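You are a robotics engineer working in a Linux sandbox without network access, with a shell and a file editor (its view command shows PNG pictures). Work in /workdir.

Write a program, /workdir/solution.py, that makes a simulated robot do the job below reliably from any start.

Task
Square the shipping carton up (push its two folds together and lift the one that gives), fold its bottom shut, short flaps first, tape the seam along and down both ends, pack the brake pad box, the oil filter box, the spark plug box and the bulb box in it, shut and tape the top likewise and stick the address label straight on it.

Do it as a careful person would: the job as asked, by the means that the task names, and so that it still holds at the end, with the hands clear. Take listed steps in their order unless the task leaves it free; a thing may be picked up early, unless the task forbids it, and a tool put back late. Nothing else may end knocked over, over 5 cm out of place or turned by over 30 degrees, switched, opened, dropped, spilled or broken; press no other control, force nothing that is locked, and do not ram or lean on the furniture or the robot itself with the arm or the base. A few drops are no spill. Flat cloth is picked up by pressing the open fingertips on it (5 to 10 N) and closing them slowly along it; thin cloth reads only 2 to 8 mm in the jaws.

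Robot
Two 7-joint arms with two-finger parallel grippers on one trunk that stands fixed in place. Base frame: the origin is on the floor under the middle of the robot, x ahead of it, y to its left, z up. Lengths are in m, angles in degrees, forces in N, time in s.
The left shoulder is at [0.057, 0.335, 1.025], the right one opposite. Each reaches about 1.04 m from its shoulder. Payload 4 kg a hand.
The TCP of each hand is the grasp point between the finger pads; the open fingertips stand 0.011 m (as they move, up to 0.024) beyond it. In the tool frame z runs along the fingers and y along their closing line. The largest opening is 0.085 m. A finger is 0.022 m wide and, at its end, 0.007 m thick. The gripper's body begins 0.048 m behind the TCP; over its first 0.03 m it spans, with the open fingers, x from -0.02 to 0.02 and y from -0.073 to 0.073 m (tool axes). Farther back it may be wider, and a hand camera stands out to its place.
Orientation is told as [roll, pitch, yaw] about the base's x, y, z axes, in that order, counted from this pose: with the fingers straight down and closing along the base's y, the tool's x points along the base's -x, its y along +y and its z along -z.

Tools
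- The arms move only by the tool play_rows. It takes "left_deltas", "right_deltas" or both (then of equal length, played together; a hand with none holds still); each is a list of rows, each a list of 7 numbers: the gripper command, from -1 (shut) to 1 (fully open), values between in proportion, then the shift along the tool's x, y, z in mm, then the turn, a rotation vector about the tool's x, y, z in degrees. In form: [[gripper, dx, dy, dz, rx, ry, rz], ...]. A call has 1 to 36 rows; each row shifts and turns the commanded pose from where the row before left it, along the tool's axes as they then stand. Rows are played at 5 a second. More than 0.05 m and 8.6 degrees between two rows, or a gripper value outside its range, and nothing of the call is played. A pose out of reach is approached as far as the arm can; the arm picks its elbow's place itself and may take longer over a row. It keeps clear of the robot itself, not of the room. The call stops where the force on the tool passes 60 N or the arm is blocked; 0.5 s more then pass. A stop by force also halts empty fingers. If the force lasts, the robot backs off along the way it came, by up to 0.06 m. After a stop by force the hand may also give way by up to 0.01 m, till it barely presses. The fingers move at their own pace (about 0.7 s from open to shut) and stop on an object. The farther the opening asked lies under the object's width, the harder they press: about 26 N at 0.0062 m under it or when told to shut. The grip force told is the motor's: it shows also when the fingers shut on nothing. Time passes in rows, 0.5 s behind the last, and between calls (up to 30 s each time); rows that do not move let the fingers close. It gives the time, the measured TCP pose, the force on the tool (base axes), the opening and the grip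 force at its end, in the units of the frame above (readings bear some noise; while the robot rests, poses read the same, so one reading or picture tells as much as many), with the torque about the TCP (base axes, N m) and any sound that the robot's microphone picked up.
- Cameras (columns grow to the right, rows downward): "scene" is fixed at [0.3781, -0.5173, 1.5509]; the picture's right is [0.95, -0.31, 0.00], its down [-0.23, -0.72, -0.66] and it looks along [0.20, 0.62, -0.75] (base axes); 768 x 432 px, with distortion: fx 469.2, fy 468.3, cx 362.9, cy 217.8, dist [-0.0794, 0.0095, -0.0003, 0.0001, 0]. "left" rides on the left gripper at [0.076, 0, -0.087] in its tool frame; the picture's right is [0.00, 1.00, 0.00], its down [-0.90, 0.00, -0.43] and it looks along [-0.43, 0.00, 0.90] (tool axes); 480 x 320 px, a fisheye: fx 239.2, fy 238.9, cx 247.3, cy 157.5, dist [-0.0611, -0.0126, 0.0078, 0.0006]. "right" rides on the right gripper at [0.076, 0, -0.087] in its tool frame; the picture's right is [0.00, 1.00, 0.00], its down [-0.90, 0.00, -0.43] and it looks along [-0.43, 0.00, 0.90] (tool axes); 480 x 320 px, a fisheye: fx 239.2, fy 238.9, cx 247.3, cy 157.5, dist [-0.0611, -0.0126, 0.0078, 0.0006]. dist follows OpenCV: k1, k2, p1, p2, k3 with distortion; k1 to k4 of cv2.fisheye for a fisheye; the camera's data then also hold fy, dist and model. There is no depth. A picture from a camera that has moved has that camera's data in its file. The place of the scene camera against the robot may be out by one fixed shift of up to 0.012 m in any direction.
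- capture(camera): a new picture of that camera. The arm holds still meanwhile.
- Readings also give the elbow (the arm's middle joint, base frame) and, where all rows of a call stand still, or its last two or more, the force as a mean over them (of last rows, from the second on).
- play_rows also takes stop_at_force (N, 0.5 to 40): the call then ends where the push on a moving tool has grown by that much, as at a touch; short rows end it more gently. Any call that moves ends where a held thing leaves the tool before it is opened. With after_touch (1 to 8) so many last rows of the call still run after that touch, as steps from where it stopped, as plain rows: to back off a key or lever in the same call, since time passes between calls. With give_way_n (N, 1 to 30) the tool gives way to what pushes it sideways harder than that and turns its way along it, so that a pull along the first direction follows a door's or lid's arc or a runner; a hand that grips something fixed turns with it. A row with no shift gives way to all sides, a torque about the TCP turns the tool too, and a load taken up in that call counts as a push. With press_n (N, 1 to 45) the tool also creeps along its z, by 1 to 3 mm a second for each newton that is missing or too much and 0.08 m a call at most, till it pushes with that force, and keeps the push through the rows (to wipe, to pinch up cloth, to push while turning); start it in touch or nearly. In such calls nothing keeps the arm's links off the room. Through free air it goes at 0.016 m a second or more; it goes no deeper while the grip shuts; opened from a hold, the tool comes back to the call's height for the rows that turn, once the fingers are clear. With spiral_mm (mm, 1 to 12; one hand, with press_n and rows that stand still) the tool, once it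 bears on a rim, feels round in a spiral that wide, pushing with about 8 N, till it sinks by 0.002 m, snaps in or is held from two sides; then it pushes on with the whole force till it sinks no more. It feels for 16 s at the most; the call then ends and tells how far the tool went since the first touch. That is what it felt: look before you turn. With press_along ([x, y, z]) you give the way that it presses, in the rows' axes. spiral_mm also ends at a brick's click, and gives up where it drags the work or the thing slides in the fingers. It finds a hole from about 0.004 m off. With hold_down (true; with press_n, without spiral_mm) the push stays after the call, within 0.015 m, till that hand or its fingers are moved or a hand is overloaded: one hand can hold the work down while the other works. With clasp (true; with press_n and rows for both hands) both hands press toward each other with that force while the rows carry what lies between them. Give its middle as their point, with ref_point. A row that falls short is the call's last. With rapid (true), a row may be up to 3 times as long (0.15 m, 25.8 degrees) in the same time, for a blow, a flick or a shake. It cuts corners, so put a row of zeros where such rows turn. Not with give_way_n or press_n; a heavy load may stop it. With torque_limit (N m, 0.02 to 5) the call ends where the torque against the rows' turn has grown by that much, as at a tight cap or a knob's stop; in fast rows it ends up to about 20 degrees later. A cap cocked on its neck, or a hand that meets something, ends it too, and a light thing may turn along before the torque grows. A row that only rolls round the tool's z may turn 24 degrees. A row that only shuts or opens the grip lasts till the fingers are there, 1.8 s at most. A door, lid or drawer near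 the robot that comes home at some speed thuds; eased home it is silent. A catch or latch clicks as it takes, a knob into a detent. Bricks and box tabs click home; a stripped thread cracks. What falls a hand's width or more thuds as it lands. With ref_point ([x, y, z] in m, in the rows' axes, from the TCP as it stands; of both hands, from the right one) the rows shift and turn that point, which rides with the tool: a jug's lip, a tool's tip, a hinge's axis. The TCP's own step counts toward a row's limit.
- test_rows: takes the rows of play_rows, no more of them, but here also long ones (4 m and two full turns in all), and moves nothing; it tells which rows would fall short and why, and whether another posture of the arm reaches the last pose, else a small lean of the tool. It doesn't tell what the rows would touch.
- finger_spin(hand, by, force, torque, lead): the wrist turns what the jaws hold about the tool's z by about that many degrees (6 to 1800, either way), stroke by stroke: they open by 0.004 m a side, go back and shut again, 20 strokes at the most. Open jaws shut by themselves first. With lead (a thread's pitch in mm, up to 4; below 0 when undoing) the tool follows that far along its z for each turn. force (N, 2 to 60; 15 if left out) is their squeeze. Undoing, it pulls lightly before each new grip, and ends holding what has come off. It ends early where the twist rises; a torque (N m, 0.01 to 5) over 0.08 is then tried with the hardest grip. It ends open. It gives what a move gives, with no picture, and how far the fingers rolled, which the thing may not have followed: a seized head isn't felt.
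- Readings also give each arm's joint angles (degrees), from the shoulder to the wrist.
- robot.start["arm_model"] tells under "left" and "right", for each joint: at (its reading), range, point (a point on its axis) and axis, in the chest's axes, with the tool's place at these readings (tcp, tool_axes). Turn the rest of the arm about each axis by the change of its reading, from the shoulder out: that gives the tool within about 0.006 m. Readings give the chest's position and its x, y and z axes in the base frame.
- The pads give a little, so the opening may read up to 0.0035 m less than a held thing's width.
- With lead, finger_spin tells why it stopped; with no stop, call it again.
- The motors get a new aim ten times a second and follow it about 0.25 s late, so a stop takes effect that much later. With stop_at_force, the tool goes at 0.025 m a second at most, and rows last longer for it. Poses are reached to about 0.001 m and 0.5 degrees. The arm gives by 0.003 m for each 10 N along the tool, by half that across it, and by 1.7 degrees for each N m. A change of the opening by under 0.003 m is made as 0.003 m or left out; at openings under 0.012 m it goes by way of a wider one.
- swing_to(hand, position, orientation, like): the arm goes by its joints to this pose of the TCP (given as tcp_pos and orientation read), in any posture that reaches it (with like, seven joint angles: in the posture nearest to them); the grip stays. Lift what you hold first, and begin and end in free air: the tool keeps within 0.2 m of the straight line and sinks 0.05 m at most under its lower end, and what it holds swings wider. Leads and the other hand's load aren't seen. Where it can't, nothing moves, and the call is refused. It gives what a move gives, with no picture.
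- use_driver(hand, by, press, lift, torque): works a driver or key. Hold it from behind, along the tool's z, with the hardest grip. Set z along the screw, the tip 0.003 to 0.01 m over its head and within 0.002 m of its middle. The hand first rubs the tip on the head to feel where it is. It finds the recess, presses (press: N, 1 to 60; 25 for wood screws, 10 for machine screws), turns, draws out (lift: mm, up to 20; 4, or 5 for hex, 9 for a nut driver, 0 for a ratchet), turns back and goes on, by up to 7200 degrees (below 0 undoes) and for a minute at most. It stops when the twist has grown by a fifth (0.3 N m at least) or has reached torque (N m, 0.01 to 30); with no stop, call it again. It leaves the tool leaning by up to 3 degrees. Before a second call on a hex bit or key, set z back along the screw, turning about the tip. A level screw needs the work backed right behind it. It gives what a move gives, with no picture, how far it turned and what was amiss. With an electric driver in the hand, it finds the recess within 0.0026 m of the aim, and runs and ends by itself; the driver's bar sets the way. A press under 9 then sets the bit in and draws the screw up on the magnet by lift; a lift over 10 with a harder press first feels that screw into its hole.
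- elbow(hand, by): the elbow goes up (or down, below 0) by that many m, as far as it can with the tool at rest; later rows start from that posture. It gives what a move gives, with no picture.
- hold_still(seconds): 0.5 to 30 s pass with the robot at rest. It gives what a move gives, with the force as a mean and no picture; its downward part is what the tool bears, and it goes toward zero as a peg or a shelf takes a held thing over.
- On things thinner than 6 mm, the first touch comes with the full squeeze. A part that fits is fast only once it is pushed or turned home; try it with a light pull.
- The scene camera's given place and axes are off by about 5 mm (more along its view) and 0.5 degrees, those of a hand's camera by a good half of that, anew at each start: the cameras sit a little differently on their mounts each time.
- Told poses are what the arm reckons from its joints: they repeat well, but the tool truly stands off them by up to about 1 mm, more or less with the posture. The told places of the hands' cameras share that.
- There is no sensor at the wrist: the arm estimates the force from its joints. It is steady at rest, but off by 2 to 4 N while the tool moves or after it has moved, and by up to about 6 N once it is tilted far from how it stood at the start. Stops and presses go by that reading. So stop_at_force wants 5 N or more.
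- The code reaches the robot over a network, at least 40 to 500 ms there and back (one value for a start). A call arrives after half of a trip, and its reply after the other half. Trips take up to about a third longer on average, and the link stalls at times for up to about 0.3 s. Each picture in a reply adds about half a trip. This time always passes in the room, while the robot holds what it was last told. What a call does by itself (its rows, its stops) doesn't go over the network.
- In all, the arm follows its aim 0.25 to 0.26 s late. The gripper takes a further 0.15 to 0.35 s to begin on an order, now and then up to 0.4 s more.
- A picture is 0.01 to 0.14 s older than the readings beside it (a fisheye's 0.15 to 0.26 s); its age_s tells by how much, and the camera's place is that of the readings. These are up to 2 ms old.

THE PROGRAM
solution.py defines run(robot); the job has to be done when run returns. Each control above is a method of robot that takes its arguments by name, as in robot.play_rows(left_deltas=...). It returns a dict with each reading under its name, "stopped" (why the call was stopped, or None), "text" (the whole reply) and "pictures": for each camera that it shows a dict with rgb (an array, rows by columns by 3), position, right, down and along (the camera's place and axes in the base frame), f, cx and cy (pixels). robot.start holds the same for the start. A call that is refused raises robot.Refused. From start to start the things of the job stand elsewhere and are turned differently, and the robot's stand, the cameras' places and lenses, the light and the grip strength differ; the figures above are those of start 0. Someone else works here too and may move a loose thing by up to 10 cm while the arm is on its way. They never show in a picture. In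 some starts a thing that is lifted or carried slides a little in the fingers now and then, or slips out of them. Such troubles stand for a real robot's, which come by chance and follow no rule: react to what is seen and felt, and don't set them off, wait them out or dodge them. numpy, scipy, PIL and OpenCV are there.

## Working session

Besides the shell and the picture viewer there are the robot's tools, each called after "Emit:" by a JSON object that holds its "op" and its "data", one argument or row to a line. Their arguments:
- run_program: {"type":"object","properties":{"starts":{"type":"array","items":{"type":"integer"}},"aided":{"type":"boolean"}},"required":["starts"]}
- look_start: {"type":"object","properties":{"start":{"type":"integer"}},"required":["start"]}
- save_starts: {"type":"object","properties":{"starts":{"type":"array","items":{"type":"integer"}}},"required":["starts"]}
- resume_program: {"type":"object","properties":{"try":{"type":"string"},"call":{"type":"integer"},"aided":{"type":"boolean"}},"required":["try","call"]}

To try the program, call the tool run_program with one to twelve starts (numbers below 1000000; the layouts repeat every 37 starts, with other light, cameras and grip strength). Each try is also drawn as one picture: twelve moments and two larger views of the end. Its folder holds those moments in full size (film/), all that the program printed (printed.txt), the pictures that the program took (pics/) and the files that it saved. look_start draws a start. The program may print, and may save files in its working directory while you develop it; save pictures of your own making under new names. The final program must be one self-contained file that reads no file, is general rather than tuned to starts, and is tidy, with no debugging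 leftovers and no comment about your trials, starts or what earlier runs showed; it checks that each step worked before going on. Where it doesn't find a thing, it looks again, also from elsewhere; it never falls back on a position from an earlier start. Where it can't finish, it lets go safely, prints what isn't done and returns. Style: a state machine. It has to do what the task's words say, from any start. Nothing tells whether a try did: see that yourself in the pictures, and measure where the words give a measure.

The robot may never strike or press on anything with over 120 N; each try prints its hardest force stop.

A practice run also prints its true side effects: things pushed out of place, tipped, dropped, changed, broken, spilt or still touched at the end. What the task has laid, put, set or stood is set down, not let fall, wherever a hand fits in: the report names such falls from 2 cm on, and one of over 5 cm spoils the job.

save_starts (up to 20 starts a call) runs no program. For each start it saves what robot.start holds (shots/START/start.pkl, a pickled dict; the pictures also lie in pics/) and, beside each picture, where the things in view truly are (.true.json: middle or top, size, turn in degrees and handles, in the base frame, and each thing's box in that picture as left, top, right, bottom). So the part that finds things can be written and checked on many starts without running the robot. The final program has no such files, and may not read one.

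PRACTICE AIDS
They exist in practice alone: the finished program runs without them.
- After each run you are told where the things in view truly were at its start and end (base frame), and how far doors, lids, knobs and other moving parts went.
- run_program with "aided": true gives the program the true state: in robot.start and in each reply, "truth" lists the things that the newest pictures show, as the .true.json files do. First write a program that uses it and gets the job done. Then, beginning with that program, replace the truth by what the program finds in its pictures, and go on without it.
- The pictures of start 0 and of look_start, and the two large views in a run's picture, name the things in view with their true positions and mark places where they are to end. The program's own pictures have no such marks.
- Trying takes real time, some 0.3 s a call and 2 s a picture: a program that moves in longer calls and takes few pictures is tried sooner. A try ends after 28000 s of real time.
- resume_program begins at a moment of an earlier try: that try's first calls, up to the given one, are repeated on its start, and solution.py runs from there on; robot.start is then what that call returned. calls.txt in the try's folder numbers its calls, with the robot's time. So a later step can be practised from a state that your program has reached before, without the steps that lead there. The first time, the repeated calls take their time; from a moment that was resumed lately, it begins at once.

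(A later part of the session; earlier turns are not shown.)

```bash
cd /workdir && ls && wc -l src/*.py && N=80 python3 gl3.py 072 32 | tail -70
```

```text
crop.py
d1.txt
d2.txt
d3.txt
dev.py
dry.py
dryeyes.py
e1.py
ed.py
ends.py
exp
fin.py
geo.py
gl.py
gl2.sh
gl3.py
gunlog.py
last.sh
layouts.json
lg.py
mk.py
mk.sh
mont.py
old
pics
rep.py
runs
shots
solution.py
src
start0
t.py
t1.py
t10.pkl
t10.py
t11.py
t12.py
t13.py
t14.py
t15.py
t16.py
t17.py
t18.py
t19.py
t2.py
t3.py
t4.py
t5.py
t6.py
t7.py
t8.py
t9.py
tbox.py
things.py
tl.py
v
x.py
x_drop.py
  143 src/arms.py
  171 src/base.py
  212 src/cam.py
   87 src/dbg.py
  108 src/eyes.py
  131 src/fits.py
   65 src/grips.py
  501 src/job.py
  109 src/kin.py
    1 src/model.py
  222 src/paths.py
   56 src/shapes.py
 1806 total
== 32
92 see 9 0/0 m0.9 [0.73, -0.393, 0.769] y9 t0 hz0.769
100 T test drop at 4 
106 see -34 0/0 m0.91 [0.689, -0.313, 0.769] y-34 t0 hz0.769 | w22 z0.771 Fz0 | w22 z0.812 Fz-3 | w22 z0.811 Fz-3
116 pic [0.729, -0.395, 0.769] y12 t0 hz0.769
118 pic [0.729, -0.395, 0.769] y12 t0 hz0.769
134 see 12 0/0 m0.9 [0.729, -0.395, 0.769] y12 t0 hz0.769
142 T test drop at 6 
148 see -68 -90/21 m0.77 [0.83, -0.145, 0.789] y-67 t90 hz0.772
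150 T right hand out of reach, approached as far as the arm can: row 1 (row 1: the arm would meet the other arm; short by 0.022 m and 7.0 degrees) 
152 T the work is out of the right arm's reach 
154 T the work is out of the right arm's reach 
156 T the work is out of the right arm's reach 
158 T the work is out of the right arm's reach 
160 T the work is out of the right arm's reach 
166 see -67 -90/21 m0.7 [0.83, -0.145, 0.789] y-67 t90 hz0.772
169 T stopped in row 7 (right hand): the force on the tool passed its limit at 81 N (the readings are from after the stop); the commanded pose is now the measured one 
176 see -67 -90/21 m0.72 [0.83, -0.145, 0.789] y-67 t90 hz0.772
179 T stopped in row 7 (right hand): the force on the tool passed its limit at 76 N (the readings are from after the stop); the commanded pose is now the measured one 
186 see -67 -90/21 m0.72 [0.83, -0.145, 0.789] y-67 t90 hz0.772 | w41 z0.786 Fz4 | w38 z0.825 Fz-3 | w38 z0.824 Fz-3
195 pic [0.664, -0.434, 0.789] y-13 t90 hz0.771
197 pic [0.664, -0.434, 0.789] y-13 t90 hz0.771
203 see -14 -90/21 m0.71 [0.664, -0.434, 0.789] y-13 t90 hz0.771 | w34 z0.784 Fz1 | w34 z0.824 Fz-4 | w34 z0.829 Fz-1
211 pic [0.694, -0.439, 0.777] y-12 t11 hz0.785
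213 pic [0.694, -0.439, 0.776] y-12 t11 hz0.785
```

```bash
cd /workdir && cat src/job.py
```

```text
# ---------------------------------------------------------------- the job

class Job:
    """The states of the job. Each returns the next state, or raises Trouble and is then begun anew."""

    def __init__(self, robot):
        self.arms = Arms(robot)
        self.eyes = Eyes(robot, self.arms)
        self.edge = self.wall = self.lane = self.berth = None
        self.carton = self.gun = self.gun_home = self.grip = self.label = self.way = None
        self.boxes, self.shear, self.skewed, self.upright = {}, 0, 0, False

    # ------------------------------------------------------------ helpers

    @staticmethod
    def paths(frame, pose, values):
        """Both hands' paths through pose(side, value), given in the frame."""
        return {hand: [frame @ pose(side, value) for value in values] for hand, side in SIDE.items()}

    def come_down(self, height, **paths):
        """Brings the hands to the start of their paths from a safe height."""
        self.arms.reach(**{hand: [path[0].at_height(max(height, path[0].p[2])), *path] for hand, path in paths.items()})
        self.arms.move(speed=0.12, wait=0.2, **{hand: path[0] for hand, path in paths.items()})

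    def go_up(self, height, *hands):
        self.arms.move(**{hand: self.arms.aim[hand].at_height(max(height, self.arms.aim[hand].p[2]))
                          for hand in hands or SIDE})

    def blocks(self, but=None):
        """The things on the left of the table, as (pose, size)."""
        return [(self.label + -0.003 * Z, (*LABEL, 0.01)), (self.label.at_height(TABLE + FEEDER[2] / 2), FEEDER),
                (Pose([0, self.wall + 0.5, 0]), (4, 1, 4)), *(box for name, box in self.boxes.items() if name != but)]

    def find_boxes(self):
        self.boxes = {name: self.eyes.box(name, pose, self.label) for name, (pose, _) in self.boxes.items()}

    def choose_lane(self):
        """The carton is worked on midway between the tape gun and the things on the left."""
        self.lane = (rightmost(self.blocks()) + (self.gun @ gun_shape())[..., 1].max() + 0.017) / 2

    def carton_block(self):
        return self.carton, 2 * vec(HALF_WIDTH, HALF_LENGTH, OPEN_END)

    def box_ways(self, ways, *blocks):
        """The ways of one kind to handle any of the boxes."""
        return [way for name, box in self.boxes.items()
                for way in ways(name, *box, [*blocks, self.carton_block(), *self.blocks(but=name)])]

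    def close_in(self, name, hand):
        """Brings the left hand down to a box, after a last look at it."""
        pose, size = self.boxes[name]
        self.arms.move(left=[hand.back(0.08), hand.back(0.05)], speed=0.12, wait=0.2)
        self.eyes.expect(name, box_patch(self.eyes.view('left'), name, pose), pose @ cuboid(size), 0.003)
        if self.arms.move(left=hand, touch=10):
            raise Trouble(f'something is in the way of the {name}')

    def right_hand_aside(self):
        self.arms.reach(right=viewing(-1, self.carton.at_height(0.79).p) + -0.12 * Y)

    def look(self):
        """Finds the standing carton; returns the angles of its upper flaps."""
        self.carton, flaps = self.eyes.carton(self.carton, fit_standing)
        return flaps

    def roll(self, start, end, camera, tilts, lift):
        """Clasps the end walls and rolls the carton about its length."""
        begin = self.carton.at_height(0)
        goal = level(self.edge + 0.11, self.lane, 0)

        def pose(side, share, gap, rise):
            roll, (x, y, _) = start + share * (end - start), begin.p + share * (goal.p - begin.p)
            hand = clasping(side, roll + camera, np.interp(share, [0, 1], tilts), gap) + turn(Y, roll) @ (0.008 * Z)
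            return level(x, y, middle_height(roll) + rise, (1 - share) * begin.yaw) @ hand

        def paths(*stations):
            return {hand: [pose(side, *station) for station in stations] for hand, side in SIDE.items()}

        carried = [(share, -0.006, lift) for share in np.linspace(0, 1, abs(end - start) // 6)]
        self.come_down(1.04, **paths((0, 0.02, 0), *carried))
        self.arms.move(**paths((0, -0.006, 0)), speed=0.03)
        self.arms.move(**paths(*carried), speed=0.1)
        self.arms.move(**paths((1, -0.006, 0), (1, 0.02, 0)), speed=0.04)
        self.carton = goal.at_height(middle_height(end))
        self.go_up(1.04)

    def place(self, depth, y, yaw):
        """Sees to it that the carton stands so far from the table's edge, lifting it by its end walls."""
        def paths(*stations):
            return {hand: [steering(carton, side, gap) for carton, gap in stations] for hand, side in SIDE.items()}

        for _ in range(4):
            flaps = self.look()
            start, goal = self.carton, level(self.edge + depth, y, self.carton.p[2], yaw)
            if steps(start, goal, 0.012, 3) == 1:
                return flaps
            carried = [(carton + 0.006 * Z, -0.007) for carton in [start, *between(start, goal, 8)]]
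            self.come_down(1.02, **paths((start, 0.022), *carried))
            self.arms.move(**paths((start, -0.007)), speed=0.03)
            self.arms.move(**paths(*carried, (goal, -0.007)), speed=0.07)
            self.arms.move(**paths((goal, 0.022)), speed=0.04)
            self.carton = goal
            self.go_up(1.04)
        raise Trouble('the carton does not go where it is put')

    def hold_lid(self, pose):
        self.arms.move(speed=0.07, left=[self.arms.aim['left'] + 0.036 * Z,
                                         *(self.carton @ pose(z) for z in (0.022, -0.014))])

    def taping_way(self, grip):
        return [self.carton @ gun_at(*station) @ grip for station in TAPE_WAY]

    def make_ready(self, way):
        """If the right arm is in no posture to lead the gun along the way, it takes one high over the table."""
        if self.arms.strain('right', way) > 8:
            self.go_up(1.17, 'right')
            self.come_down(1.17, right=way)

    def lead_gun(self, stations, speed):
        self.arms.move(right=[self.carton @ gun_at(*station) @ self.grip for station in stations], speed=speed)

    def roller(self):
        """Where the held gun's roller is, in the carton's frame."""
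        return (self.carton.inv() @ self.arms.pose('right') @ self.grip.inv()).p

    def lay_tape(self, stations, normal):
        """Runs the roller over one face. At each station it makes up for how the gun has moved in the fingers."""
        def hand(station, deeper):
            return self.carton @ (gun_on(*station, normal) + -deeper * normal) @ self.grip

        self.arms.move(right=hand(stations[0], 0), speed=0.035)
        for here, there in zip(stations, stations[1:]):
            seen, lifted = by_roller(self.grip, self.eyes.gun_grip()), []
            if np.linalg.norm(seen.p - self.grip.p) > 0.009:
                lifted.append(hand(here, -0.012))
                self.grip = seen
                lifted.append(hand(here, -0.012))
            play = np.clip(ROLLER - normal @ (self.roller() - gun_at(*here).p), -0.003, 0.016)
            self.arms.move(right=[*lifted, hand(here, play), hand(there, play)], speed=0.04)

    def carry_gun(self, rest, hand, way, further):
        """Takes the gun with the hand so placed and carries it along the way, in a posture fit to go further."""
        self.arms.reach(right=[*descent(hand.jaws(0.06)), *way, *further])
        self.arms.move(right=hand.back(0.08).jaws(0.06), speed=0.12, wait=0.2)
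        if rest == ON_BACK:
            self.eyes.expect('tape gun', gun_patch(self.eyes.view('right'), self.gun), self.gun @ gun_shape())
        self.arms.move(right=hand.jaws(0.06), speed=0.06)
        self.arms.grasp('right', 'tape gun', 0, 0.033, play=0.016)  # the handle, taken flat or across its corners
        self.grip = resting(self.gun, rest).inv() @ hand
        self.arms.move(right=way[0], speed=0.05)
        self.arms.move(right=way, speed=0.1)

    def lay_gun_down(self, hand):
        self.arms.move(right=hand, touch=15)
        self.arms.release('right', hand.w or 0.06)
        self.arms.move(right=descent(self.arms.aim['right'])[::-1], speed=0.1)

    # ------------------------------------------------------------ states

    def survey(self):
        self.edge, self.carton, self.gun, self.label, self.boxes = self.eyes.survey()
        self.gun_home = self.gun
        self.wall = max(pose.p[1] for pose, _ in self.boxes.values()) + 0.115
        self.arms.kin['left'].elbow_limit = max(0.4, self.wall - 0.065)
        self.choose_lane()
        return self.lay_out

    def check_boxes(self):
        """Looks whether a box has been moved into the way."""
        self.right_hand_aside()
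        self.find_boxes()
        self.choose_lane()
        return self.lay_out

    def lay_out(self):
        """Slides the flat carton to where both folds have room for a hand."""
        flat, (self.shear,) = self.eyes.carton(self.carton, fit_lying)
        self.carton = flat
        if self.shear > 83:
            self.carton = flat.at_height(middle_height(90))
            return self.stand
        if self.shear > 15:
            return self.square
        blocks = self.blocks() + [(self.gun @ part, size) for part, size in GUN_PARTS]
        hands = [on_fold(side, 2, 0.02) for side in SIDE.values()]
        points = np.concatenate([borders(flat_shape()).reshape(-1, 3), *(hand @ hand_points(hand.w) for hand in hands)])
        ideal = vec(self.edge + 0.125, self.lane + 0.015, TABLE)

        def merit(place):
            room = min(clearance(place @ points, blocks), 0.015)
            return room + 3 * min(room - 0.004, 0) - np.linalg.norm(place.p - ideal) / 12 - abs(place.yaw) / 2000

        goal = max((level(*ideal + vec(x, y, 0), yaw) for x in (-0.04, -0.02, 0, 0.02)
                    for y in np.linspace(-0.04, 0.04, 17) for yaw in (-10, 0, 10)), key=merit)
        if merit(flat) > merit(goal) - 0.005 or steps(flat, goal, 0.004, 2) == 1:
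            return self.square
        self.come_down(0.9, **self.paths(flat, on_flat, [0.04]))
        self.eyes.expect('carton', self.eyes.view('left').patch('brown', flat.p, 0.2), flat @ flat_shape())
        self.arms.move(**self.paths(flat, on_flat, [0]), speed=0.05)
        self.arms.move(speed=0.06, spin=15, **{hand: [place @ on_flat(side, 0) for place in between(flat, goal, 3)]
                                               for hand, side in SIDE.items()})
        self.carton = goal
        self.go_up(0.85)
        return self.lay_out

    def square(self):
        """Pushes the folds together, lifts the right one and breaks the creases, so that the carton stays square."""
        arms, start = self.arms, self.shear if self.shear > 15 else 2
        flat = self.carton @ Pose(-np.mean(fold_places(start), 0) * Y)
        self.come_down(0.9, **{hand: [flat @ on_fold(side, start, 0.02) + 0.055 * Z, flat @ on_fold(side, 94)]
                               for hand, side in SIDE.items()})
        self.eyes.expect('carton', self.eyes.view('left').patch('brown', flat.p, 0.2), self.carton @ lying_shape(start))
        if arms.move(**self.paths(flat, lambda side, gap: on_fold(side, start, gap) + 0.004 * Z, [0.02]), touch=15):
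            raise Trouble('something lies beside the folds')
        arms.move(**self.paths(flat, lambda side, gap: on_fold(side, start, gap), [0.02, 0]), speed=0.06)
        arms.move(**self.paths(flat, on_fold, np.linspace(start + 3, 94, 29)))
        arms.move(right=[flat @ on_roof(96, 0.011, w) for w in np.linspace(0.03, 0.06, 7)], speed=0.04)
        arms.move(left=[arms.aim['left'] + vec(0, 0.02, 0.02), arms.aim['left'] + vec(0, 0.10, 0.24)])
        arms.move(right=[flat @ on_roof(shear, np.interp(shear, [100, 130], [0.011, 0.004]))
                         for shear in np.linspace(96, 131, 12)])
        arms.pause(10)
        arms.move(right=[flat @ on_roof(shear, 0.004) for shear in np.linspace(131, 90, 12)])
        arms.move(right=[flat @ on_roof(85, -0.008), flat @ on_roof(80, -0.05)], speed=0.04)
        self.carton = flat @ Pose(-0.015 * Y)
        return self.check_boxes

    def stand(self):
        """Stands the carton bottom up."""
        self.carton, roll = self.eyes.carton(self.carton, partial(fit_rolled, False))
        if roll == 180:
            return self.fold
        self.roll(90, 180, -70, (22, 3), 0.008)
        return self.stand

    def fold(self):
        """Folds the short flaps in, keeps them down with one hand and folds the long flaps over them."""
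        near, _, far, _ = self.look()
        if min(near, far) > 35:
            return self.take_gun
        arms, carton = self.arms, self.carton
        above = carton.p[2] + OPEN_END + 0.05
        if max(near, far) < 25:
            self.come_down(above, **{hand: [carton @ on_short_flap(side, 0, -0.025), carton @ on_short_flap(side, 100)]
                                     for hand, side in SIDE.items()})
            arms.move(**self.paths(carton, on_short_flap, np.linspace(0, 100, 13)))
            arms.move(left=[carton @ on_both_short_flaps(w) for w in np.linspace(0.002, OPEN, 14)])
        for hand, dip in (('right', 0.017), ('left', 0.011)):
            self.go_up(above, hand)
            path = [carton @ on_long_flap(SIDE[hand], angle) for angle in np.linspace(0, 90, 12)]
            self.come_down(above, **{hand: [carton @ on_long_flap(SIDE[hand], 0, -0.02), *path]})
            arms.move(**{hand: [*path, carton @ on_long_flap(SIDE[hand], 90, dip)]})
        arms.pause(6)
        arms.move(**self.paths(carton, on_long_flap, np.linspace(80, 30, 6)))
        self.go_up(above)
        return self.fold

    def take_gun(self):
        """Moves and turns the carton so that both arms reach all of its seam, and picks up the tape gun."""
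        y = np.clip(-0.06, self.lane - 0.035, max(self.lane, rightmost(self.blocks()) - 0.21))
        self.place(max(0.115, 0.61 - self.edge), y, np.interp(y, [-0.14, -0.06, 0], [41, 49, 52]))
        self.gun, rest = self.eyes.gun(self.gun)
        if rest != ON_BACK:
            return self.check_gun
        way = low_way(self.gun @ GUN_GRIP, self.taping_way(GUN_GRIP)[0], GUN_GRIP)
        self.carry_gun(rest, self.gun @ GUN_GRIP, way, self.taping_way(GUN_GRIP) + way[::-1])
        self.grip = self.eyes.gun_grip()
        if steps(self.grip, GUN_GRIP, 0.012, 15) > 1:
            raise Trouble('the tape gun has shifted in the fingers')
        self.make_ready(self.taping_way(self.grip))
        return self.tape

    def tape(self):
        """Holds the long flaps shut and runs the gun up one end, along the seam and down the other end."""
        arms, carton = self.arms, self.carton
        press = [carton @ astride_seam(z, w) for z, w in
                 ((0.09, OPEN), (0.014, OPEN), (0.008, 0.065), (0.002, 0.045), (-0.014, 0.045))]
        arms.reach(left=[*press, carton @ beside_seam(0), carton @ behind_gun(0)])
        arms.move(left=press, speed=0.05)
        self.lead_gun(TAPE_APPROACH, 0.12)
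        self.lay_tape(FIRST_END, -Y)
        self.lead_gun(FIRST_CORNER, 0.035)
        self.lay_tape(SEAM_START, Z)
        self.hold_lid(beside_seam)
        self.lay_tape(SEAM_REST, Z)
        self.hold_lid(behind_gun)
        self.lead_gun(LAST_CORNER, 0.035)
        self.lay_tape(LAST_END, Y)
        return self.leave_seam

    def leave_seam(self):
        """Takes both hands off the carton, from wherever the gun has got to. Pulling it away cuts the tape."""
        arms, carton, (_, y, z) = self.arms, self.carton, self.roller()
        if y > 0.09 and z < LID - 0.02:
            self.lead_gun(TAPE_CUT[:1], 0.06)
            way_back = TAPE_CUT + TAPE_RETURN
        else:
            arms.move(right=arms.aim['right'] + carton.R @ vec(0, np.sign(y) * 0.02, max(0, LID + 0.068 - z)), speed=0.06)
            way_back = [station for station in TAPE_RETURN if station[0] < y] + TAPE_RETURN[-1:]
        if arms.aim['left'].p[2] < carton.p[2] + LID + 0.1:
            arms.move(left=[arms.aim['left'] + 0.036 * Z, carton @ beside_seam(0.06),
                            carton @ beside_seam(0.15) + 0.2 * Y])
        self.lead_gun(way_back, 0.12)
        return self.put_gun_back

    def put_gun_back(self):
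        """Lays the tape gun down where it was found."""
        if 'right' in self.arms.holding:
            with suppress(Trouble):
                self.grip = self.eyes.gun_grip()
            way = low_way(self.arms.aim['right'], self.gun_home @ self.grip, self.grip)
            self.make_ready(way)
            self.arms.move(right=way, speed=0.1)
            self.lay_gun_down(self.gun_home @ self.grip)
        return self.check_gun

    def check_gun(self):
        """Sees to it that the tape gun lies as it was found, also if it has slipped out of the fingers."""
        arms = self.arms
        if 'right' in arms.holding:
            self.lay_gun_down(arms.aim['right'].at_height(GUN_HEIGHT))
        under_hand = self.gun_home + (arms.aim['right'].p - self.gun_home @ GUN_GRIP.p)
        self.gun, rest = self.eyes.gun(under_hand.at_height(GUN_HEIGHT))
        if rest == ON_BACK and steps(self.gun, self.gun_home, 0.03, 10) == 1:
            return self.check_tape
        if not (best := arms.best_way('right', gun_moves(self.gun, rest, self.gun_home, [self.carton_block()]))):
            raise Trouble('the tape gun is out of reach')
        _, start, way, end = best
        self.carry_gun(rest, start, way, descent(end)[::-1])
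        self.lay_gun_down(end)
        return self.check_gun

    def check_tape(self):
        if min(self.look()) < 70:
            return self.fold
        self.place(0.12, self.lane, 0)
        taped = self.eyes.taped(self.carton)
        self.go_up(self.carton.p[2] + 0.22)
        if not taped:
            return self.take_gun
        return self.take_label if self.upright else self.turn_over

    def turn_over(self):
        """Rolls the carton onto its taped bottom."""
        self.carton, roll = self.eyes.carton(self.carton, partial(fit_rolled, True))
        if roll == 0:
            self.upright = True
            return self.take_box
        self.roll(roll, 0, 15, (np.interp(roll, [0, 180], [24, -25]), 24), 0.025)
        return self.turn_over

    def take_box(self):
        """Picks up the box that is easiest to take, with the carton well within the left arm's reach."""
        arms = self.arms
        self.look()
        if self.berth is None or self.carton.p[0] > max(0.6, self.edge + 0.092):
            self.berth = self.berth or rightmost(self.boxes.values()) - HALF_LENGTH - 0.055
            self.place(0.08, self.berth, 0)
        self.right_hand_aside()
        self.find_boxes()
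        if not (best := arms.best_way('left', self.box_ways(box_grips))):
            return self.free_box
        (_, _, grip), name, held = best
        width = self.boxes[name][1][1]
        over, place = (self.carton @ hand for hand in packing(name, width, held))
        aloft = Pose([min(grip.p[0], over.p[0] + 0.04), grip.back(0.08).p[1], over.p[2]], grip.R, grip.w)
        self.way = [*between(aloft.jaws(None), over, 2), place]
        arms.reach(left=[aloft, grip.back(0.08), grip, aloft, *self.way])
        self.close_in(name, grip)
        arms.grasp('left', name, held.w, width)
        arms.move(left=[arms.aim['left'].back(0.08), aloft.jaws(None)], speed=0.12)
        return self.pack_box

    def free_box(self):
        """Draws a box into the open, when the fingers have room at none."""
        brink = Pose([self.edge - 0.5, 0, TABLE]), (1, 4, 0.024)
        if not (best := self.arms.best_way('left', self.box_ways(box_drags, brink))):
            raise Trouble('no box is within reach')
        path, name = best
        start, end = path[-2:]
        self.arms.reach(left=path)
        self.close_in(name, start + 0.004 * Z)
        self.arms.move(left=[start, start, end, end, end.back(0.02)], speed=0.03)
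        self.go_up(0.98, 'left')
        return self.take_box

    def pack_box(self):
        """Sets the box down in the carton."""
        arms, name = self.arms, self.arms.holding.get('left')
        if not name:
            return self.check_packed
        halfway, over, place = self.way
        arms.move(left=[halfway, over], speed=0.15)
        arms.move(left=[place + 0.055 * Z, place], touch=8)
        if arms.aim['left'].p[2] > place.p[2] + 0.045:
            raise Trouble(f'the {name} does not go in')
        arms.release('left', place.w + 0.011)
        arms.move(left=arms.aim['left'] + 0.055 * Z, speed=0.05)
        arms.move(left=over, speed=0.15)
        return self.check_packed

    def check_packed(self):
        for name in self.eyes.contents(self.carton):
            self.boxes.pop(name, None)
        return self.take_box if self.boxes else self.fold

    def take_label(self):
        """Pinches the end that stands out from the feeder and peels the label off."""
        arms = self.arms
        self.look()
        self.label = self.eyes.label(self.label)
        end = self.label @ Pose([-LABEL[0] / 2, 0, 0.005])
        self.skewed = np.clip(self.label.yaw, -8, 15) - self.label.yaw  # keeps the wrist off wall and carton
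        grip, lifted = end @ pinching(20, self.skewed, 0.03), end @ pinching(12, self.skewed, 0) + 0.17 * Z
        over, laid = (self.carton @ laying_label(angle, self.skewed) for angle in (70, 4))
        self.come_down(0.95, left=[end @ pinching(20, self.skewed, 0.03, -0.02), grip, lifted, over, laid, laid + 0.06 * Y])
        arms.move(left=grip, speed=0.05)
        arms.grasp('left', 'label', 0, 0)
        arms.move(left=lifted, speed=0.08)
        return self.stick_label

    def stick_label(self):
        """Lays the label along the far half of the lid, free end first, and pins it there to let go of it."""
        arms, carton, skewed = self.arms, self.carton, self.skewed
        if 'left' not in arms.holding:
            return self.take_label
        arms.reach(right=[carton @ dabbing(-0.15, 0.12), carton @ dabbing(0.07, 0)])
        for _ in range(3):
            arms.move(left=carton @ laying_label(45, skewed) + 0.06 * Z, speed=0.15, wait=1)
            aside = free_end(self.eyes.view('right'), carton)
            if aside is None:
                arms.release('left', 0.012)
                raise Trouble('the label is not in the fingers')
            if abs(aside) < 0.002:
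                break
            skewed -= np.degrees(aside / 0.145)
        arms.move(left=[carton @ laying_label(angle, skewed) for angle in (45, 35, 25, 15, 4)], speed=0.05)
        arms.move(right=[carton @ dabbing(-0.03, 0.02), carton @ dabbing(-0.03, -0.01)], speed=0.1)
        arms.move(left=carton @ laying_label(6, skewed))
        arms.release('left', 0.012)
        return self.press_label

    def press_label(self):
        """Draws the left hand from under the label's end and dabs the label down all along."""
        arms = self.arms
        if arms.aim['left'].p[2] < self.carton.p[2] + LID + 0.1:
            arms.move(left=arms.aim['left'] + 0.05 * Y, speed=0.03)
            arms.move(left=arms.aim['left'] + vec(0, 0.03, 0.15))
        arms.move(right=[self.carton @ dabbing(y, z) for y in (-0.03, 0, 0.03, 0.05, 0.072, -0.05, -0.072)
                         for z in (0.02, -0.008, -0.008, 0.02)], speed=0.08)
        self.go_up(1.0)
        return self.check_label

    def check_label(self):
        self.right_hand_aside()
        place = self.carton @ level(HALF_WIDTH / 2, 0, LID, 90)
        if abs(wrap(self.eyes.label(place).yaw - place.yaw, 180)) > 5:
            print('Not done: the label sticks askew.')
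        return None

    # ------------------------------------------------------------ when something went wrong

    def recover(self, state):
        """Takes the hands out of the work and names the state to begin again with."""
        if state in (self.tape, self.leave_seam) and 'right' in self.arms.holding:
            return self.leave_seam
        for hand in SIDE:
            with suppress(Trouble):
                away = self.arms.aim[hand].back(0 if hand in self.arms.holding else 0.03)
                height = 0 if self.arms.holding.get(hand) == 'tape gun' else 1.05
                self.arms.move(speed=0.1, **{hand: [away, away.at_height(max(height, away.p[2]))]})
        if state in (self.take_gun, self.tape, self.leave_seam):
            return self.put_gun_back
        return self.check_boxes if state == self.square else state

    def give_up(self, state):
        """Puts down what the hands hold, where they took it."""
        for hand in list(self.arms.holding):
            with suppress(Trouble):
                source = self.arms.taken_at[hand]
                self.come_down(1.05, **{hand: [source + 0.05 * Z, source]})
                self.arms.move(touch=10, **{hand: source})
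                self.arms.release(hand, min(OPEN, self.arms.pose(hand).w + 0.015))
                self.go_up(1.05, hand)
        print(f'Not done: the job from the step "{state.__name__.replace("_", " ")}" on.')

    def work(self, state):
        visits = Counter()
        while state:
            step = state.__name__, self.upright, len(self.boxes)
            visits[step] += 1
            if visits[step] > MAX_VISITS:
                return self.give_up(state)
            try:
                state = state()
            except Trouble as trouble:
                print(f'{state.__name__}: {trouble}')
                state = self.recover(state)


def run(robot):
    job = Job(robot)
    job.work(job.survey)
```

```bash
cd /workdir && cat src/base.py src/kin.py src/arms.py
```

```text
"""Squares up, folds, tapes, packs, shuts and labels a shipping carton with two arms.

The job is a state machine (class Job). Each state looks, acts, checks what it did and names the next state.
Lengths are in metres and angles in degrees.
"""
import re
from collections import Counter
from contextlib import suppress
from functools import partial
from itertools import product

import cv2
import numpy as np
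from scipy.ndimage import map_coordinates
from scipy.optimize import least_squares
from scipy.spatial.transform import Rotation as Rot

X, Y, Z = np.eye(3)
SIDE = {'left': 1, 'right': -1}
TABLE = 0.740
OPEN = 0.085
MAX_STRAIN = 10
MAX_VISITS = 12  # how often a state is begun before the job is given up

# The carton's frame lies in the middle of its walls: x across the seam, y along it, z up.
BOARD = 0.0035
HALF_WIDTH, HALF_LENGTH = 0.0785, 0.1135
FLAP = 0.076
LONG_HINGE, SHORT_HINGE = 0.0483, 0.0445
LID = 0.050
OPEN_END = LONG_HINGE + FLAP

BOXES = {  # colour and size
    'brake pad box': ('red', (0.090, 0.052, 0.030)),
    'oil filter box': ('yellow', (0.052, 0.052, 0.048)),
    'spark plug box': ('blue', (0.085, 0.026, 0.026)),
    'bulb box': ('green', (0.070, 0.042, 0.038)),
}
SLOTS = {  # by which long wall each box is packed and where along it, so that the fingers fit in any order
    'brake pad box': (1, 0.057), 'oil filter box': (-1, -0.016), 'spark plug box': (-1, 0.059), 'bulb box': (1, -0.066),
}
LABEL = (0.160, 0.072)
FEEDER = (0.118, 0.120, 0.075)
HANDLE, ROLLER = (0.022, 0.030), 0.012  # the tape gun: its handle's width and height, and its roller's radius


class Trouble(Exception):
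    """A step did not go as it should."""


# ---------------------------------------------------------------- geometry

def vec(*values):
    return np.array(values, float)


def unit(v):
    return np.asarray(v, float) / np.linalg.norm(v)


def sind(angle):
    return np.sin(np.radians(angle))


def cosd(angle):
    return np.cos(np.radians(angle))


def wrap(angle, period=360):
    return (np.asarray(angle) + period / 2) % period - period / 2


def skew(a):
    return np.array([[0, -a[2], a[1]], [a[2], 0, -a[0]], [-a[1], a[0], 0]])


def turn(axis, angle):
    return cv2.Rodrigues(unit(axis) * np.radians(angle))[0]


def rotvec(R):
    return cv2.Rodrigues(R)[0].ravel()


def axes(z, x):
    """The orientation with this z axis and its x axis as near to x as can be."""
    z = unit(z)
    x = unit(x - z * (z @ x))
    return np.column_stack([x, np.cross(z, x), z])


FINGERS_DOWN = axes(-Z, -X)


class Pose:
    """A place and an orientation; for a hand also its opening w (None: as it is)."""

    def __init__(self, p, R=np.eye(3), w=None):
        self.p, self.R, self.w = np.array(p, float), np.array(R, float), w

    def __matmul__(self, other):
        if isinstance(other, Pose):
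            return Pose(self.p + self.R @ other.p, self.R @ other.R, other.w)
        return self.p + np.asarray(other, float) @ self.R.T

    def __add__(self, shift):
        return Pose(self.p + shift, self.R, self.w)

    @property
    def yaw(self):
        return np.degrees(np.arctan2(self.R[1, 0], self.R[0, 0]))

    def inv(self):
        return Pose(-self.R.T @ self.p, self.R.T)

    def back(self, distance):
        return self + -distance * self.R[:, 2]

    def at_height(self, z):
        return Pose([*self.p[:2], z], self.R, self.w)

    def jaws(self, w):
        return Pose(self.p, self.R, w)

    def turned(self, axis, angle):
        return Pose(self.p, turn(axis, angle) @ self.R, self.w)


def level(x, y, z, yaw=0.0):
    return Pose([x, y, z], turn(Z, yaw))


def steps(a, b, shift, angle):
    """How many steps of at most this shift and angle lead from pose a to pose b."""
    turned = np.degrees(np.linalg.norm(rotvec(a.R.T @ b.R)))
    return max(1, int(np.ceil(max(np.linalg.norm(b.p - a.p) / shift, turned / angle) - 1e-6)))


def between(a, b, n):
    """n evenly spaced poses after a, ending at b."""
    whole, w = rotvec(a.R.T @ b.R), a.w if b.w is None else b.w
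    return [Pose(a.p + (b.p - a.p) * k / n, a.R @ cv2.Rodrigues(whole * k / n)[0], w) for k in range(1, n + 1)]


# ---------------------------------------------------------------- the hand

CAMERA = Pose([0.076, 0, -0.087], axes([-0.43, 0, 0.903], Y))


def tip_reach(w):
    """How far the fingertips stand beyond the TCP at opening w."""
    return 0.024 - 0.057 * (1 - np.sqrt(1 - ((w / 2 - 0.006) / 0.057) ** 2))


def tip_at(point, R, w, x=0.0, y=0.0):
    """The hand's pose that puts the spot (x, y) of the fingertips' end plane at the point."""
    return Pose(point - R @ vec(x, y, tip_reach(w)), R, w)


def touching(point, normal, R, w):
    """The hand's pose in which the fingertips just touch, at the point, a face with this outward normal."""
    x, y, _ = -np.clip(R.T @ normal * 20, -1, 1)
    return tip_at(point, R, w, 0.011 * x, (w / 2 + 0.007) * y)


def looking(eye, target, down=-X):
    """The pose of the open hand whose camera looks from the eye at the target."""
    along = np.subtract(target, eye)
    return (Pose(eye, axes(along, np.cross(down, along))) @ CAMERA.inv()).jaws(OPEN)


# ---------------------------------------------------------------- the arms

class Kin:
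    """Kinematics of one arm, to foresee the postures that a path leads through."""

    def __init__(self, start, hand):
        model = start['arm_model'][hand]
        origin, chest = np.array(start['chest position']), np.array(start['chest axes'])
        self.side = SIDE[hand]
        self.elbow_limit = 0.4  # a wall stands close on the left
        self.at = np.array(model['at'])
        self.lo, self.hi = np.array(model['range']).T
        self.points = np.array(model['point']) @ chest + origin
        self.axes = np.array([unit(a) for a in model['axis']]) @ chest
        self.tool = Pose(model['tcp'] @ chest + origin, Rot.from_matrix((model['tool_axes'] @ chest).T).as_matrix())
        self.K = np.array([skew(a) for a in self.axes])
        self.K2 = self.K @ self.K

    def fk(self, q):
        """The tool's pose, and a point and the axis of each joint."""
        R, t, points, axes_ = np.eye(3), np.zeros(3), np.empty((7, 3)), np.empty((7, 3))
        d = np.radians(np.asarray(q) - self.at)[:, None, None]
        for i, T in enumerate(np.eye(3) + np.sin(d) * self.K + (1 - np.cos(d)) * self.K2):
            points[i], axes_[i] = R @ self.points[i] + t, R @ self.axes[i]
            R = R @ T
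            t = points[i] - R @ self.points[i]
        return Pose(t, R) @ self.tool, points, axes_

    def ik(self, goal, q, fixed=()):
        """The posture nearest to q that reaches the goal, joint limits aside; None if there is none."""
        q = np.array(q, float)
        for _ in range(40):
            tool, points, axes_ = self.fk(q)
            miss = np.r_[goal.p - tool.p, 0.3 * rotvec(goal.R @ tool.R.T)]
            if np.linalg.norm(miss) < 5e-4:
                return q
            J = np.vstack([np.cross(axes_, tool.p - points).T, 0.3 * axes_.T])
            J[:, list(fixed)] = 0
            dq = np.degrees(J.T @ np.linalg.solve(J @ J.T + 1e-4 * np.eye(6), miss))
            q += dq * min(1, 25 / max(1e-9, abs(dq).max()))
        return None

    def trace(self, q, poses):
        """The postures along the straight legs through the poses; None if the arm can't follow."""
        a, out = self.fk(q)[0], [np.array(q, float)]
        for b in poses:
            for c in between(a, b, steps(a, b, 0.04, 8)):
                out.append(self.ik(c, out[-1]))
                if out[-1] is None:
                    return None
            a = b
        return out

    def gaps(self, joints):
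        """The room that is left between the elbow and the wall, and between the forearm and the trunk."""
        forearm = np.linspace(joints[3], joints[5], 12)
        trunk = np.minimum(forearm[:, 2:], 1.2) * Z
        return vec(self.elbow_limit - joints[3, 1], np.linalg.norm(forearm - trunk, axis=1).min() - 0.105)

    def strain(self, qs):
        """How awkward the worst of these postures is; from MAX_STRAIN on it is not to be taken."""
        if qs is None:
            return np.inf
        worst = 0
        for q in qs:
            joints = self.fk(q)[1]
            ahead, out, high = joints[3] * vec(1, self.side, 1)
            room = np.minimum(q - self.lo, self.hi - q)
            cost = np.sum(np.maximum(0, 12 - room) ** 2) / 10 + (q[2] / 70) ** 2 + (q[4] / 130) ** 4
            cost += max(0, 0.2 - out) * 10 + max(0, 1.05 - high) * 60 + max(0, -ahead) * 50
            cost += 13 * np.sum(np.maximum(0, 1 - self.gaps(joints) / (0.07, 0.035)) ** 2)
            cost += sum(5 * np.exp(-(bend / 22) ** 2 - (cosd(twist) / 0.4) ** 2)  # singular shoulder or wrist
                        for bend, twist in (q[[1, 2]], q[[5, 4]]))
            worst = max(worst, cost)
        return worst

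    def can_follow(self, q, poses):
        """Whether the poses are in reach without the arm closing in on the wall or the trunk."""
        gaps = [self.gaps(self.fk(posture)[1]) for posture in self.trace(q, poses) or []]
        return bool(gaps) and np.all(np.min(gaps, 0) > np.minimum(0, gaps[0] - 0.005))

    def postures(self, pose):
        """Postures that reach the pose: the elbow at many places, the wrist either way over."""
        d = pose.p - 0.31 * pose.R[:, 2] - self.points[1]
        seeds = ([-self.side * np.degrees(np.arctan2(d[1], d[0])), 45, 0, 85, a, b, 0]
                 for b in (60, -60) for a in (0, 70, -70))
        middle = next((q for q in (self.ik(pose, s, [2]) for s in seeds) if q is not None), None)
        found = []
        for sweep in (range(0, 121, 10), range(-10, -121, -10)):
            q = middle
            for j3 in sweep:
                if q is None or (q := self.ik(pose, np.r_[q[:2], j3, q[3:]], [2])) is None:
                    break
                found += [wrap(q), wrap(q * [1, 1, 1, 1, 1, -1, 1] + [0, 0, 0, 0, 180, 0, 180])]
        return [q for q in found if self.strain([q]) < MAX_STRAIN]

    def best_postures(self, path, now):
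        """(strain, posture) at the path's start, those first that are near and follow it easily."""
        ranked = []
        def price(strain, q): return strain + abs(q - now).max() / 150
        for q in sorted(self.postures(path[0]), key=lambda q: price(self.strain([q]), q)):
            if len(ranked) > 3 and price(self.strain([q]), q) > price(*ranked[0]):
                break
            strain = self.strain(self.trace(q, path[1:]))
            if strain < MAX_STRAIN:
                ranked = sorted(ranked + [(strain, q)], key=lambda r: price(*r))
        return ranked


class Arms:
    """Moves the two hands along paths of poses."""

    def __init__(self, robot):
        self.robot, self.reply = robot, robot.start
        self.kin = {hand: Kin(robot.start, hand) for hand in SIDE}
        self.aim = {hand: self.pose(hand) for hand in SIDE}
        self.holding, self.taken_at = {}, {}

    def pose(self, hand):
        R = Rot.from_euler('xyz', self.reply[hand + '_orientation'], degrees=True).as_matrix() @ FINGERS_DOWN
        return Pose(self.reply[hand + '_tcp_pos'], R, min(OPEN, self.reply[hand + '_gripper_width']))

    def joints(self, hand):
        return vec(*self.reply[hand + '_joint angles'])

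    def take(self, reply):
        """Notes a reply; returns why the call fell short, if it did."""
        self.reply = reply
        unreached = re.search('.*out of reach.*', reply['text'])
        why = reply['stopped'] or unreached and unreached[0]
        if why:
            self.aim = {hand: self.pose(hand).jaws(aim.w) for hand, aim in self.aim.items()}
            for hand in self.holding:
                empty = reply[hand + '_gripper_width'] < 0.012 or reply[hand + '_grasp_force'] < 4
                if 'left the tool' in why and hand + ' hand' in why and empty:
                    raise Trouble(f'the {self.holding.pop(hand)} slipped out of the fingers')
        return why

    def strain(self, hand, path):
        """How awkward the arm gets if it follows the path from where it is."""
        postures = self.kin[hand].trace(self.joints(hand), path)
        return self.kin[hand].strain(postures and postures[1:])

    def best_way(self, hand, ways):
        """Of ways, each (merit, path, ...), the best one that the arm can follow with ease; None if there is none."""
        for _, path, *more in sorted(ways, key=lambda way: -way[0]):
            if any(strain < 5 for strain, _ in self.kin[hand].best_postures(path, self.joints(hand))):
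                return path, *more
        return None

    def move(self, speed=0.2, spin=40, wait=0, touch=None, **paths):
        """Leads the hands through their poses, in step. With touch, ends at that force and tells if it did."""
        paths = {hand: [path] if isinstance(path, Pose) else path for hand, path in paths.items()}
        for hand, path in paths.items():
            if not self.kin[hand].can_follow(self.joints(hand), path):
                raise Trouble(f'the {hand} arm cannot follow its path')
        rows = {hand: [self.aim[hand]] for hand in paths}
        for i in range(max(map(len, paths.values()))):
            legs = {hand: (rows[hand][-1], path[min(i, len(path) - 1)]) for hand, path in paths.items()}
            n = max(steps(a, b, speed / 5, spin / 5) for a, b in legs.values())
            for hand, (a, b) in legs.items():
                rows[hand] += between(a, b, n)
        return self.play({hand: poses[1:] + poses[-1:] * round(5 * wait) for hand, poses in rows.items()}, touch)

    def play(self, rows, touch):
        """Plays one pose a row, in as many calls as that takes."""
        def delta(a, b):
            step = a.inv() @ b
            return np.r_[np.clip(2 * b.w / OPEN - 1, -1, 1), 1000 * step.p, np.degrees(rotvec(step.R))].tolist()

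        while all(rows.values()):
            call = {hand + '_deltas': [delta(a, b) for a, b in zip([self.aim[hand]] + poses, poses[:36])]
                    for hand, poses in rows.items()}
            try:
                reply = self.robot.play_rows(**call, **({'stop_at_force': touch} if touch else {}))
            except self.robot.Refused as refusal:
                raise Trouble(refusal) from None
            row = re.search(r'row (\d+)', reply['stopped'] or '')
            done = int(row[1]) if row else 36
            self.aim.update({hand: poses[:done][-1] for hand, poses in rows.items()})
            rows, aim = {hand: poses[done:] for hand, poses in rows.items()}, self.aim
            why = self.take(reply)
            if why and 'left the tool' in why:  # a thing has merely shifted under the fingers
                rows = rows if all(rows.values()) else {hand: [aim[hand]] for hand in rows}
                count = max(map(len, rows.values()))
                rows = {hand: between(self.aim[hand], aim[hand], 3) + rows.get(hand, [aim[hand]] * count)
                        for hand in SIDE}
            elif why and touch and reply['stopped']:
                return True
            elif why:
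                raise Trouble(why)
        return False

    def swing(self, hand, posture, splits=2):
        """Takes the arm to a posture by its joints, in stages if it must."""
        pose = self.kin[hand].fk(posture)[0]
        angles = Rot.from_matrix(pose.R @ FINGERS_DOWN.T).as_euler('xyz', degrees=True)
        try:
            reply = self.robot.swing_to(hand=hand, position=pose.p.tolist(), orientation=angles.tolist(),
                                        like=posture.tolist())
        except self.robot.Refused:
            halfway = (posture + self.joints(hand)) / 2
            return splits > 0 and self.swing(hand, halfway, splits - 1) and self.swing(hand, posture, splits - 1)
        self.aim[hand] = pose.jaws(self.aim[hand].w)
        if why := self.take(reply):
            raise Trouble(why)
        return True

    def reach(self, wait=0, **paths):
        """Brings the hands through free air to the start of their paths, in postures fit for the rest."""
        paths = {hand: [path] if isinstance(path, Pose) else path for hand, path in paths.items()}
        starts = {hand: path[0] for hand, path in paths.items()}
        for hand, path in paths.items():
            self.ease(hand, path, 2.5)
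        self.move(wait=wait, **starts)
        for hand, path in paths.items():
            if self.ease(hand, path, 5):
                self.move(wait=wait, **starts)

    def ease(self, hand, path, bearable):
        """Swings the arm to another posture if it follows the path with less strain from there; tells if it did.

        A swing bulges out, so it takes place well away from the wall.
        """
        kin, direct = self.kin[hand], self.strain(hand, path)
        if direct > bearable:
            here, there = (pose + min(0, kin.elbow_limit - 0.1 - pose.p[1]) * Y for pose in (self.aim[hand], path[0]))
            better = [q for strain, q in kin.best_postures([there, *path], self.joints(hand)) if strain + 1.5 < direct]
            if better and here.p[1] < self.aim[hand].p[1]:
                self.move(**{hand: here})
            if any(self.swing(hand, posture) for posture in better):
                return True
        if direct > MAX_STRAIN:
            raise Trouble(f"the work is out of the {hand} arm's reach")
        return False

    def grasp(self, hand, name, w, width, play=0.005):
        """Closes the fingers to the opening w and makes sure that they hold something of this width."""
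        self.move(wait=0.8, **{hand: self.aim[hand].jaws(w)})
        if abs(self.pose(hand).w - width) > play or self.reply[hand + '_grasp_force'] < 4:
            self.move(wait=0.4, **{hand: self.aim[hand].jaws(self.pose(hand).w + 0.012)})
            raise Trouble(f'the fingers missed the {name}')
        self.holding[hand], self.taken_at[hand] = name, self.aim[hand]

    def release(self, hand, w):
        del self.holding[hand]
        self.move(wait=0.4, **{hand: self.aim[hand].jaws(w)})

    def pause(self, seconds):
        self.take(self.robot.hold_still(seconds=seconds))
```

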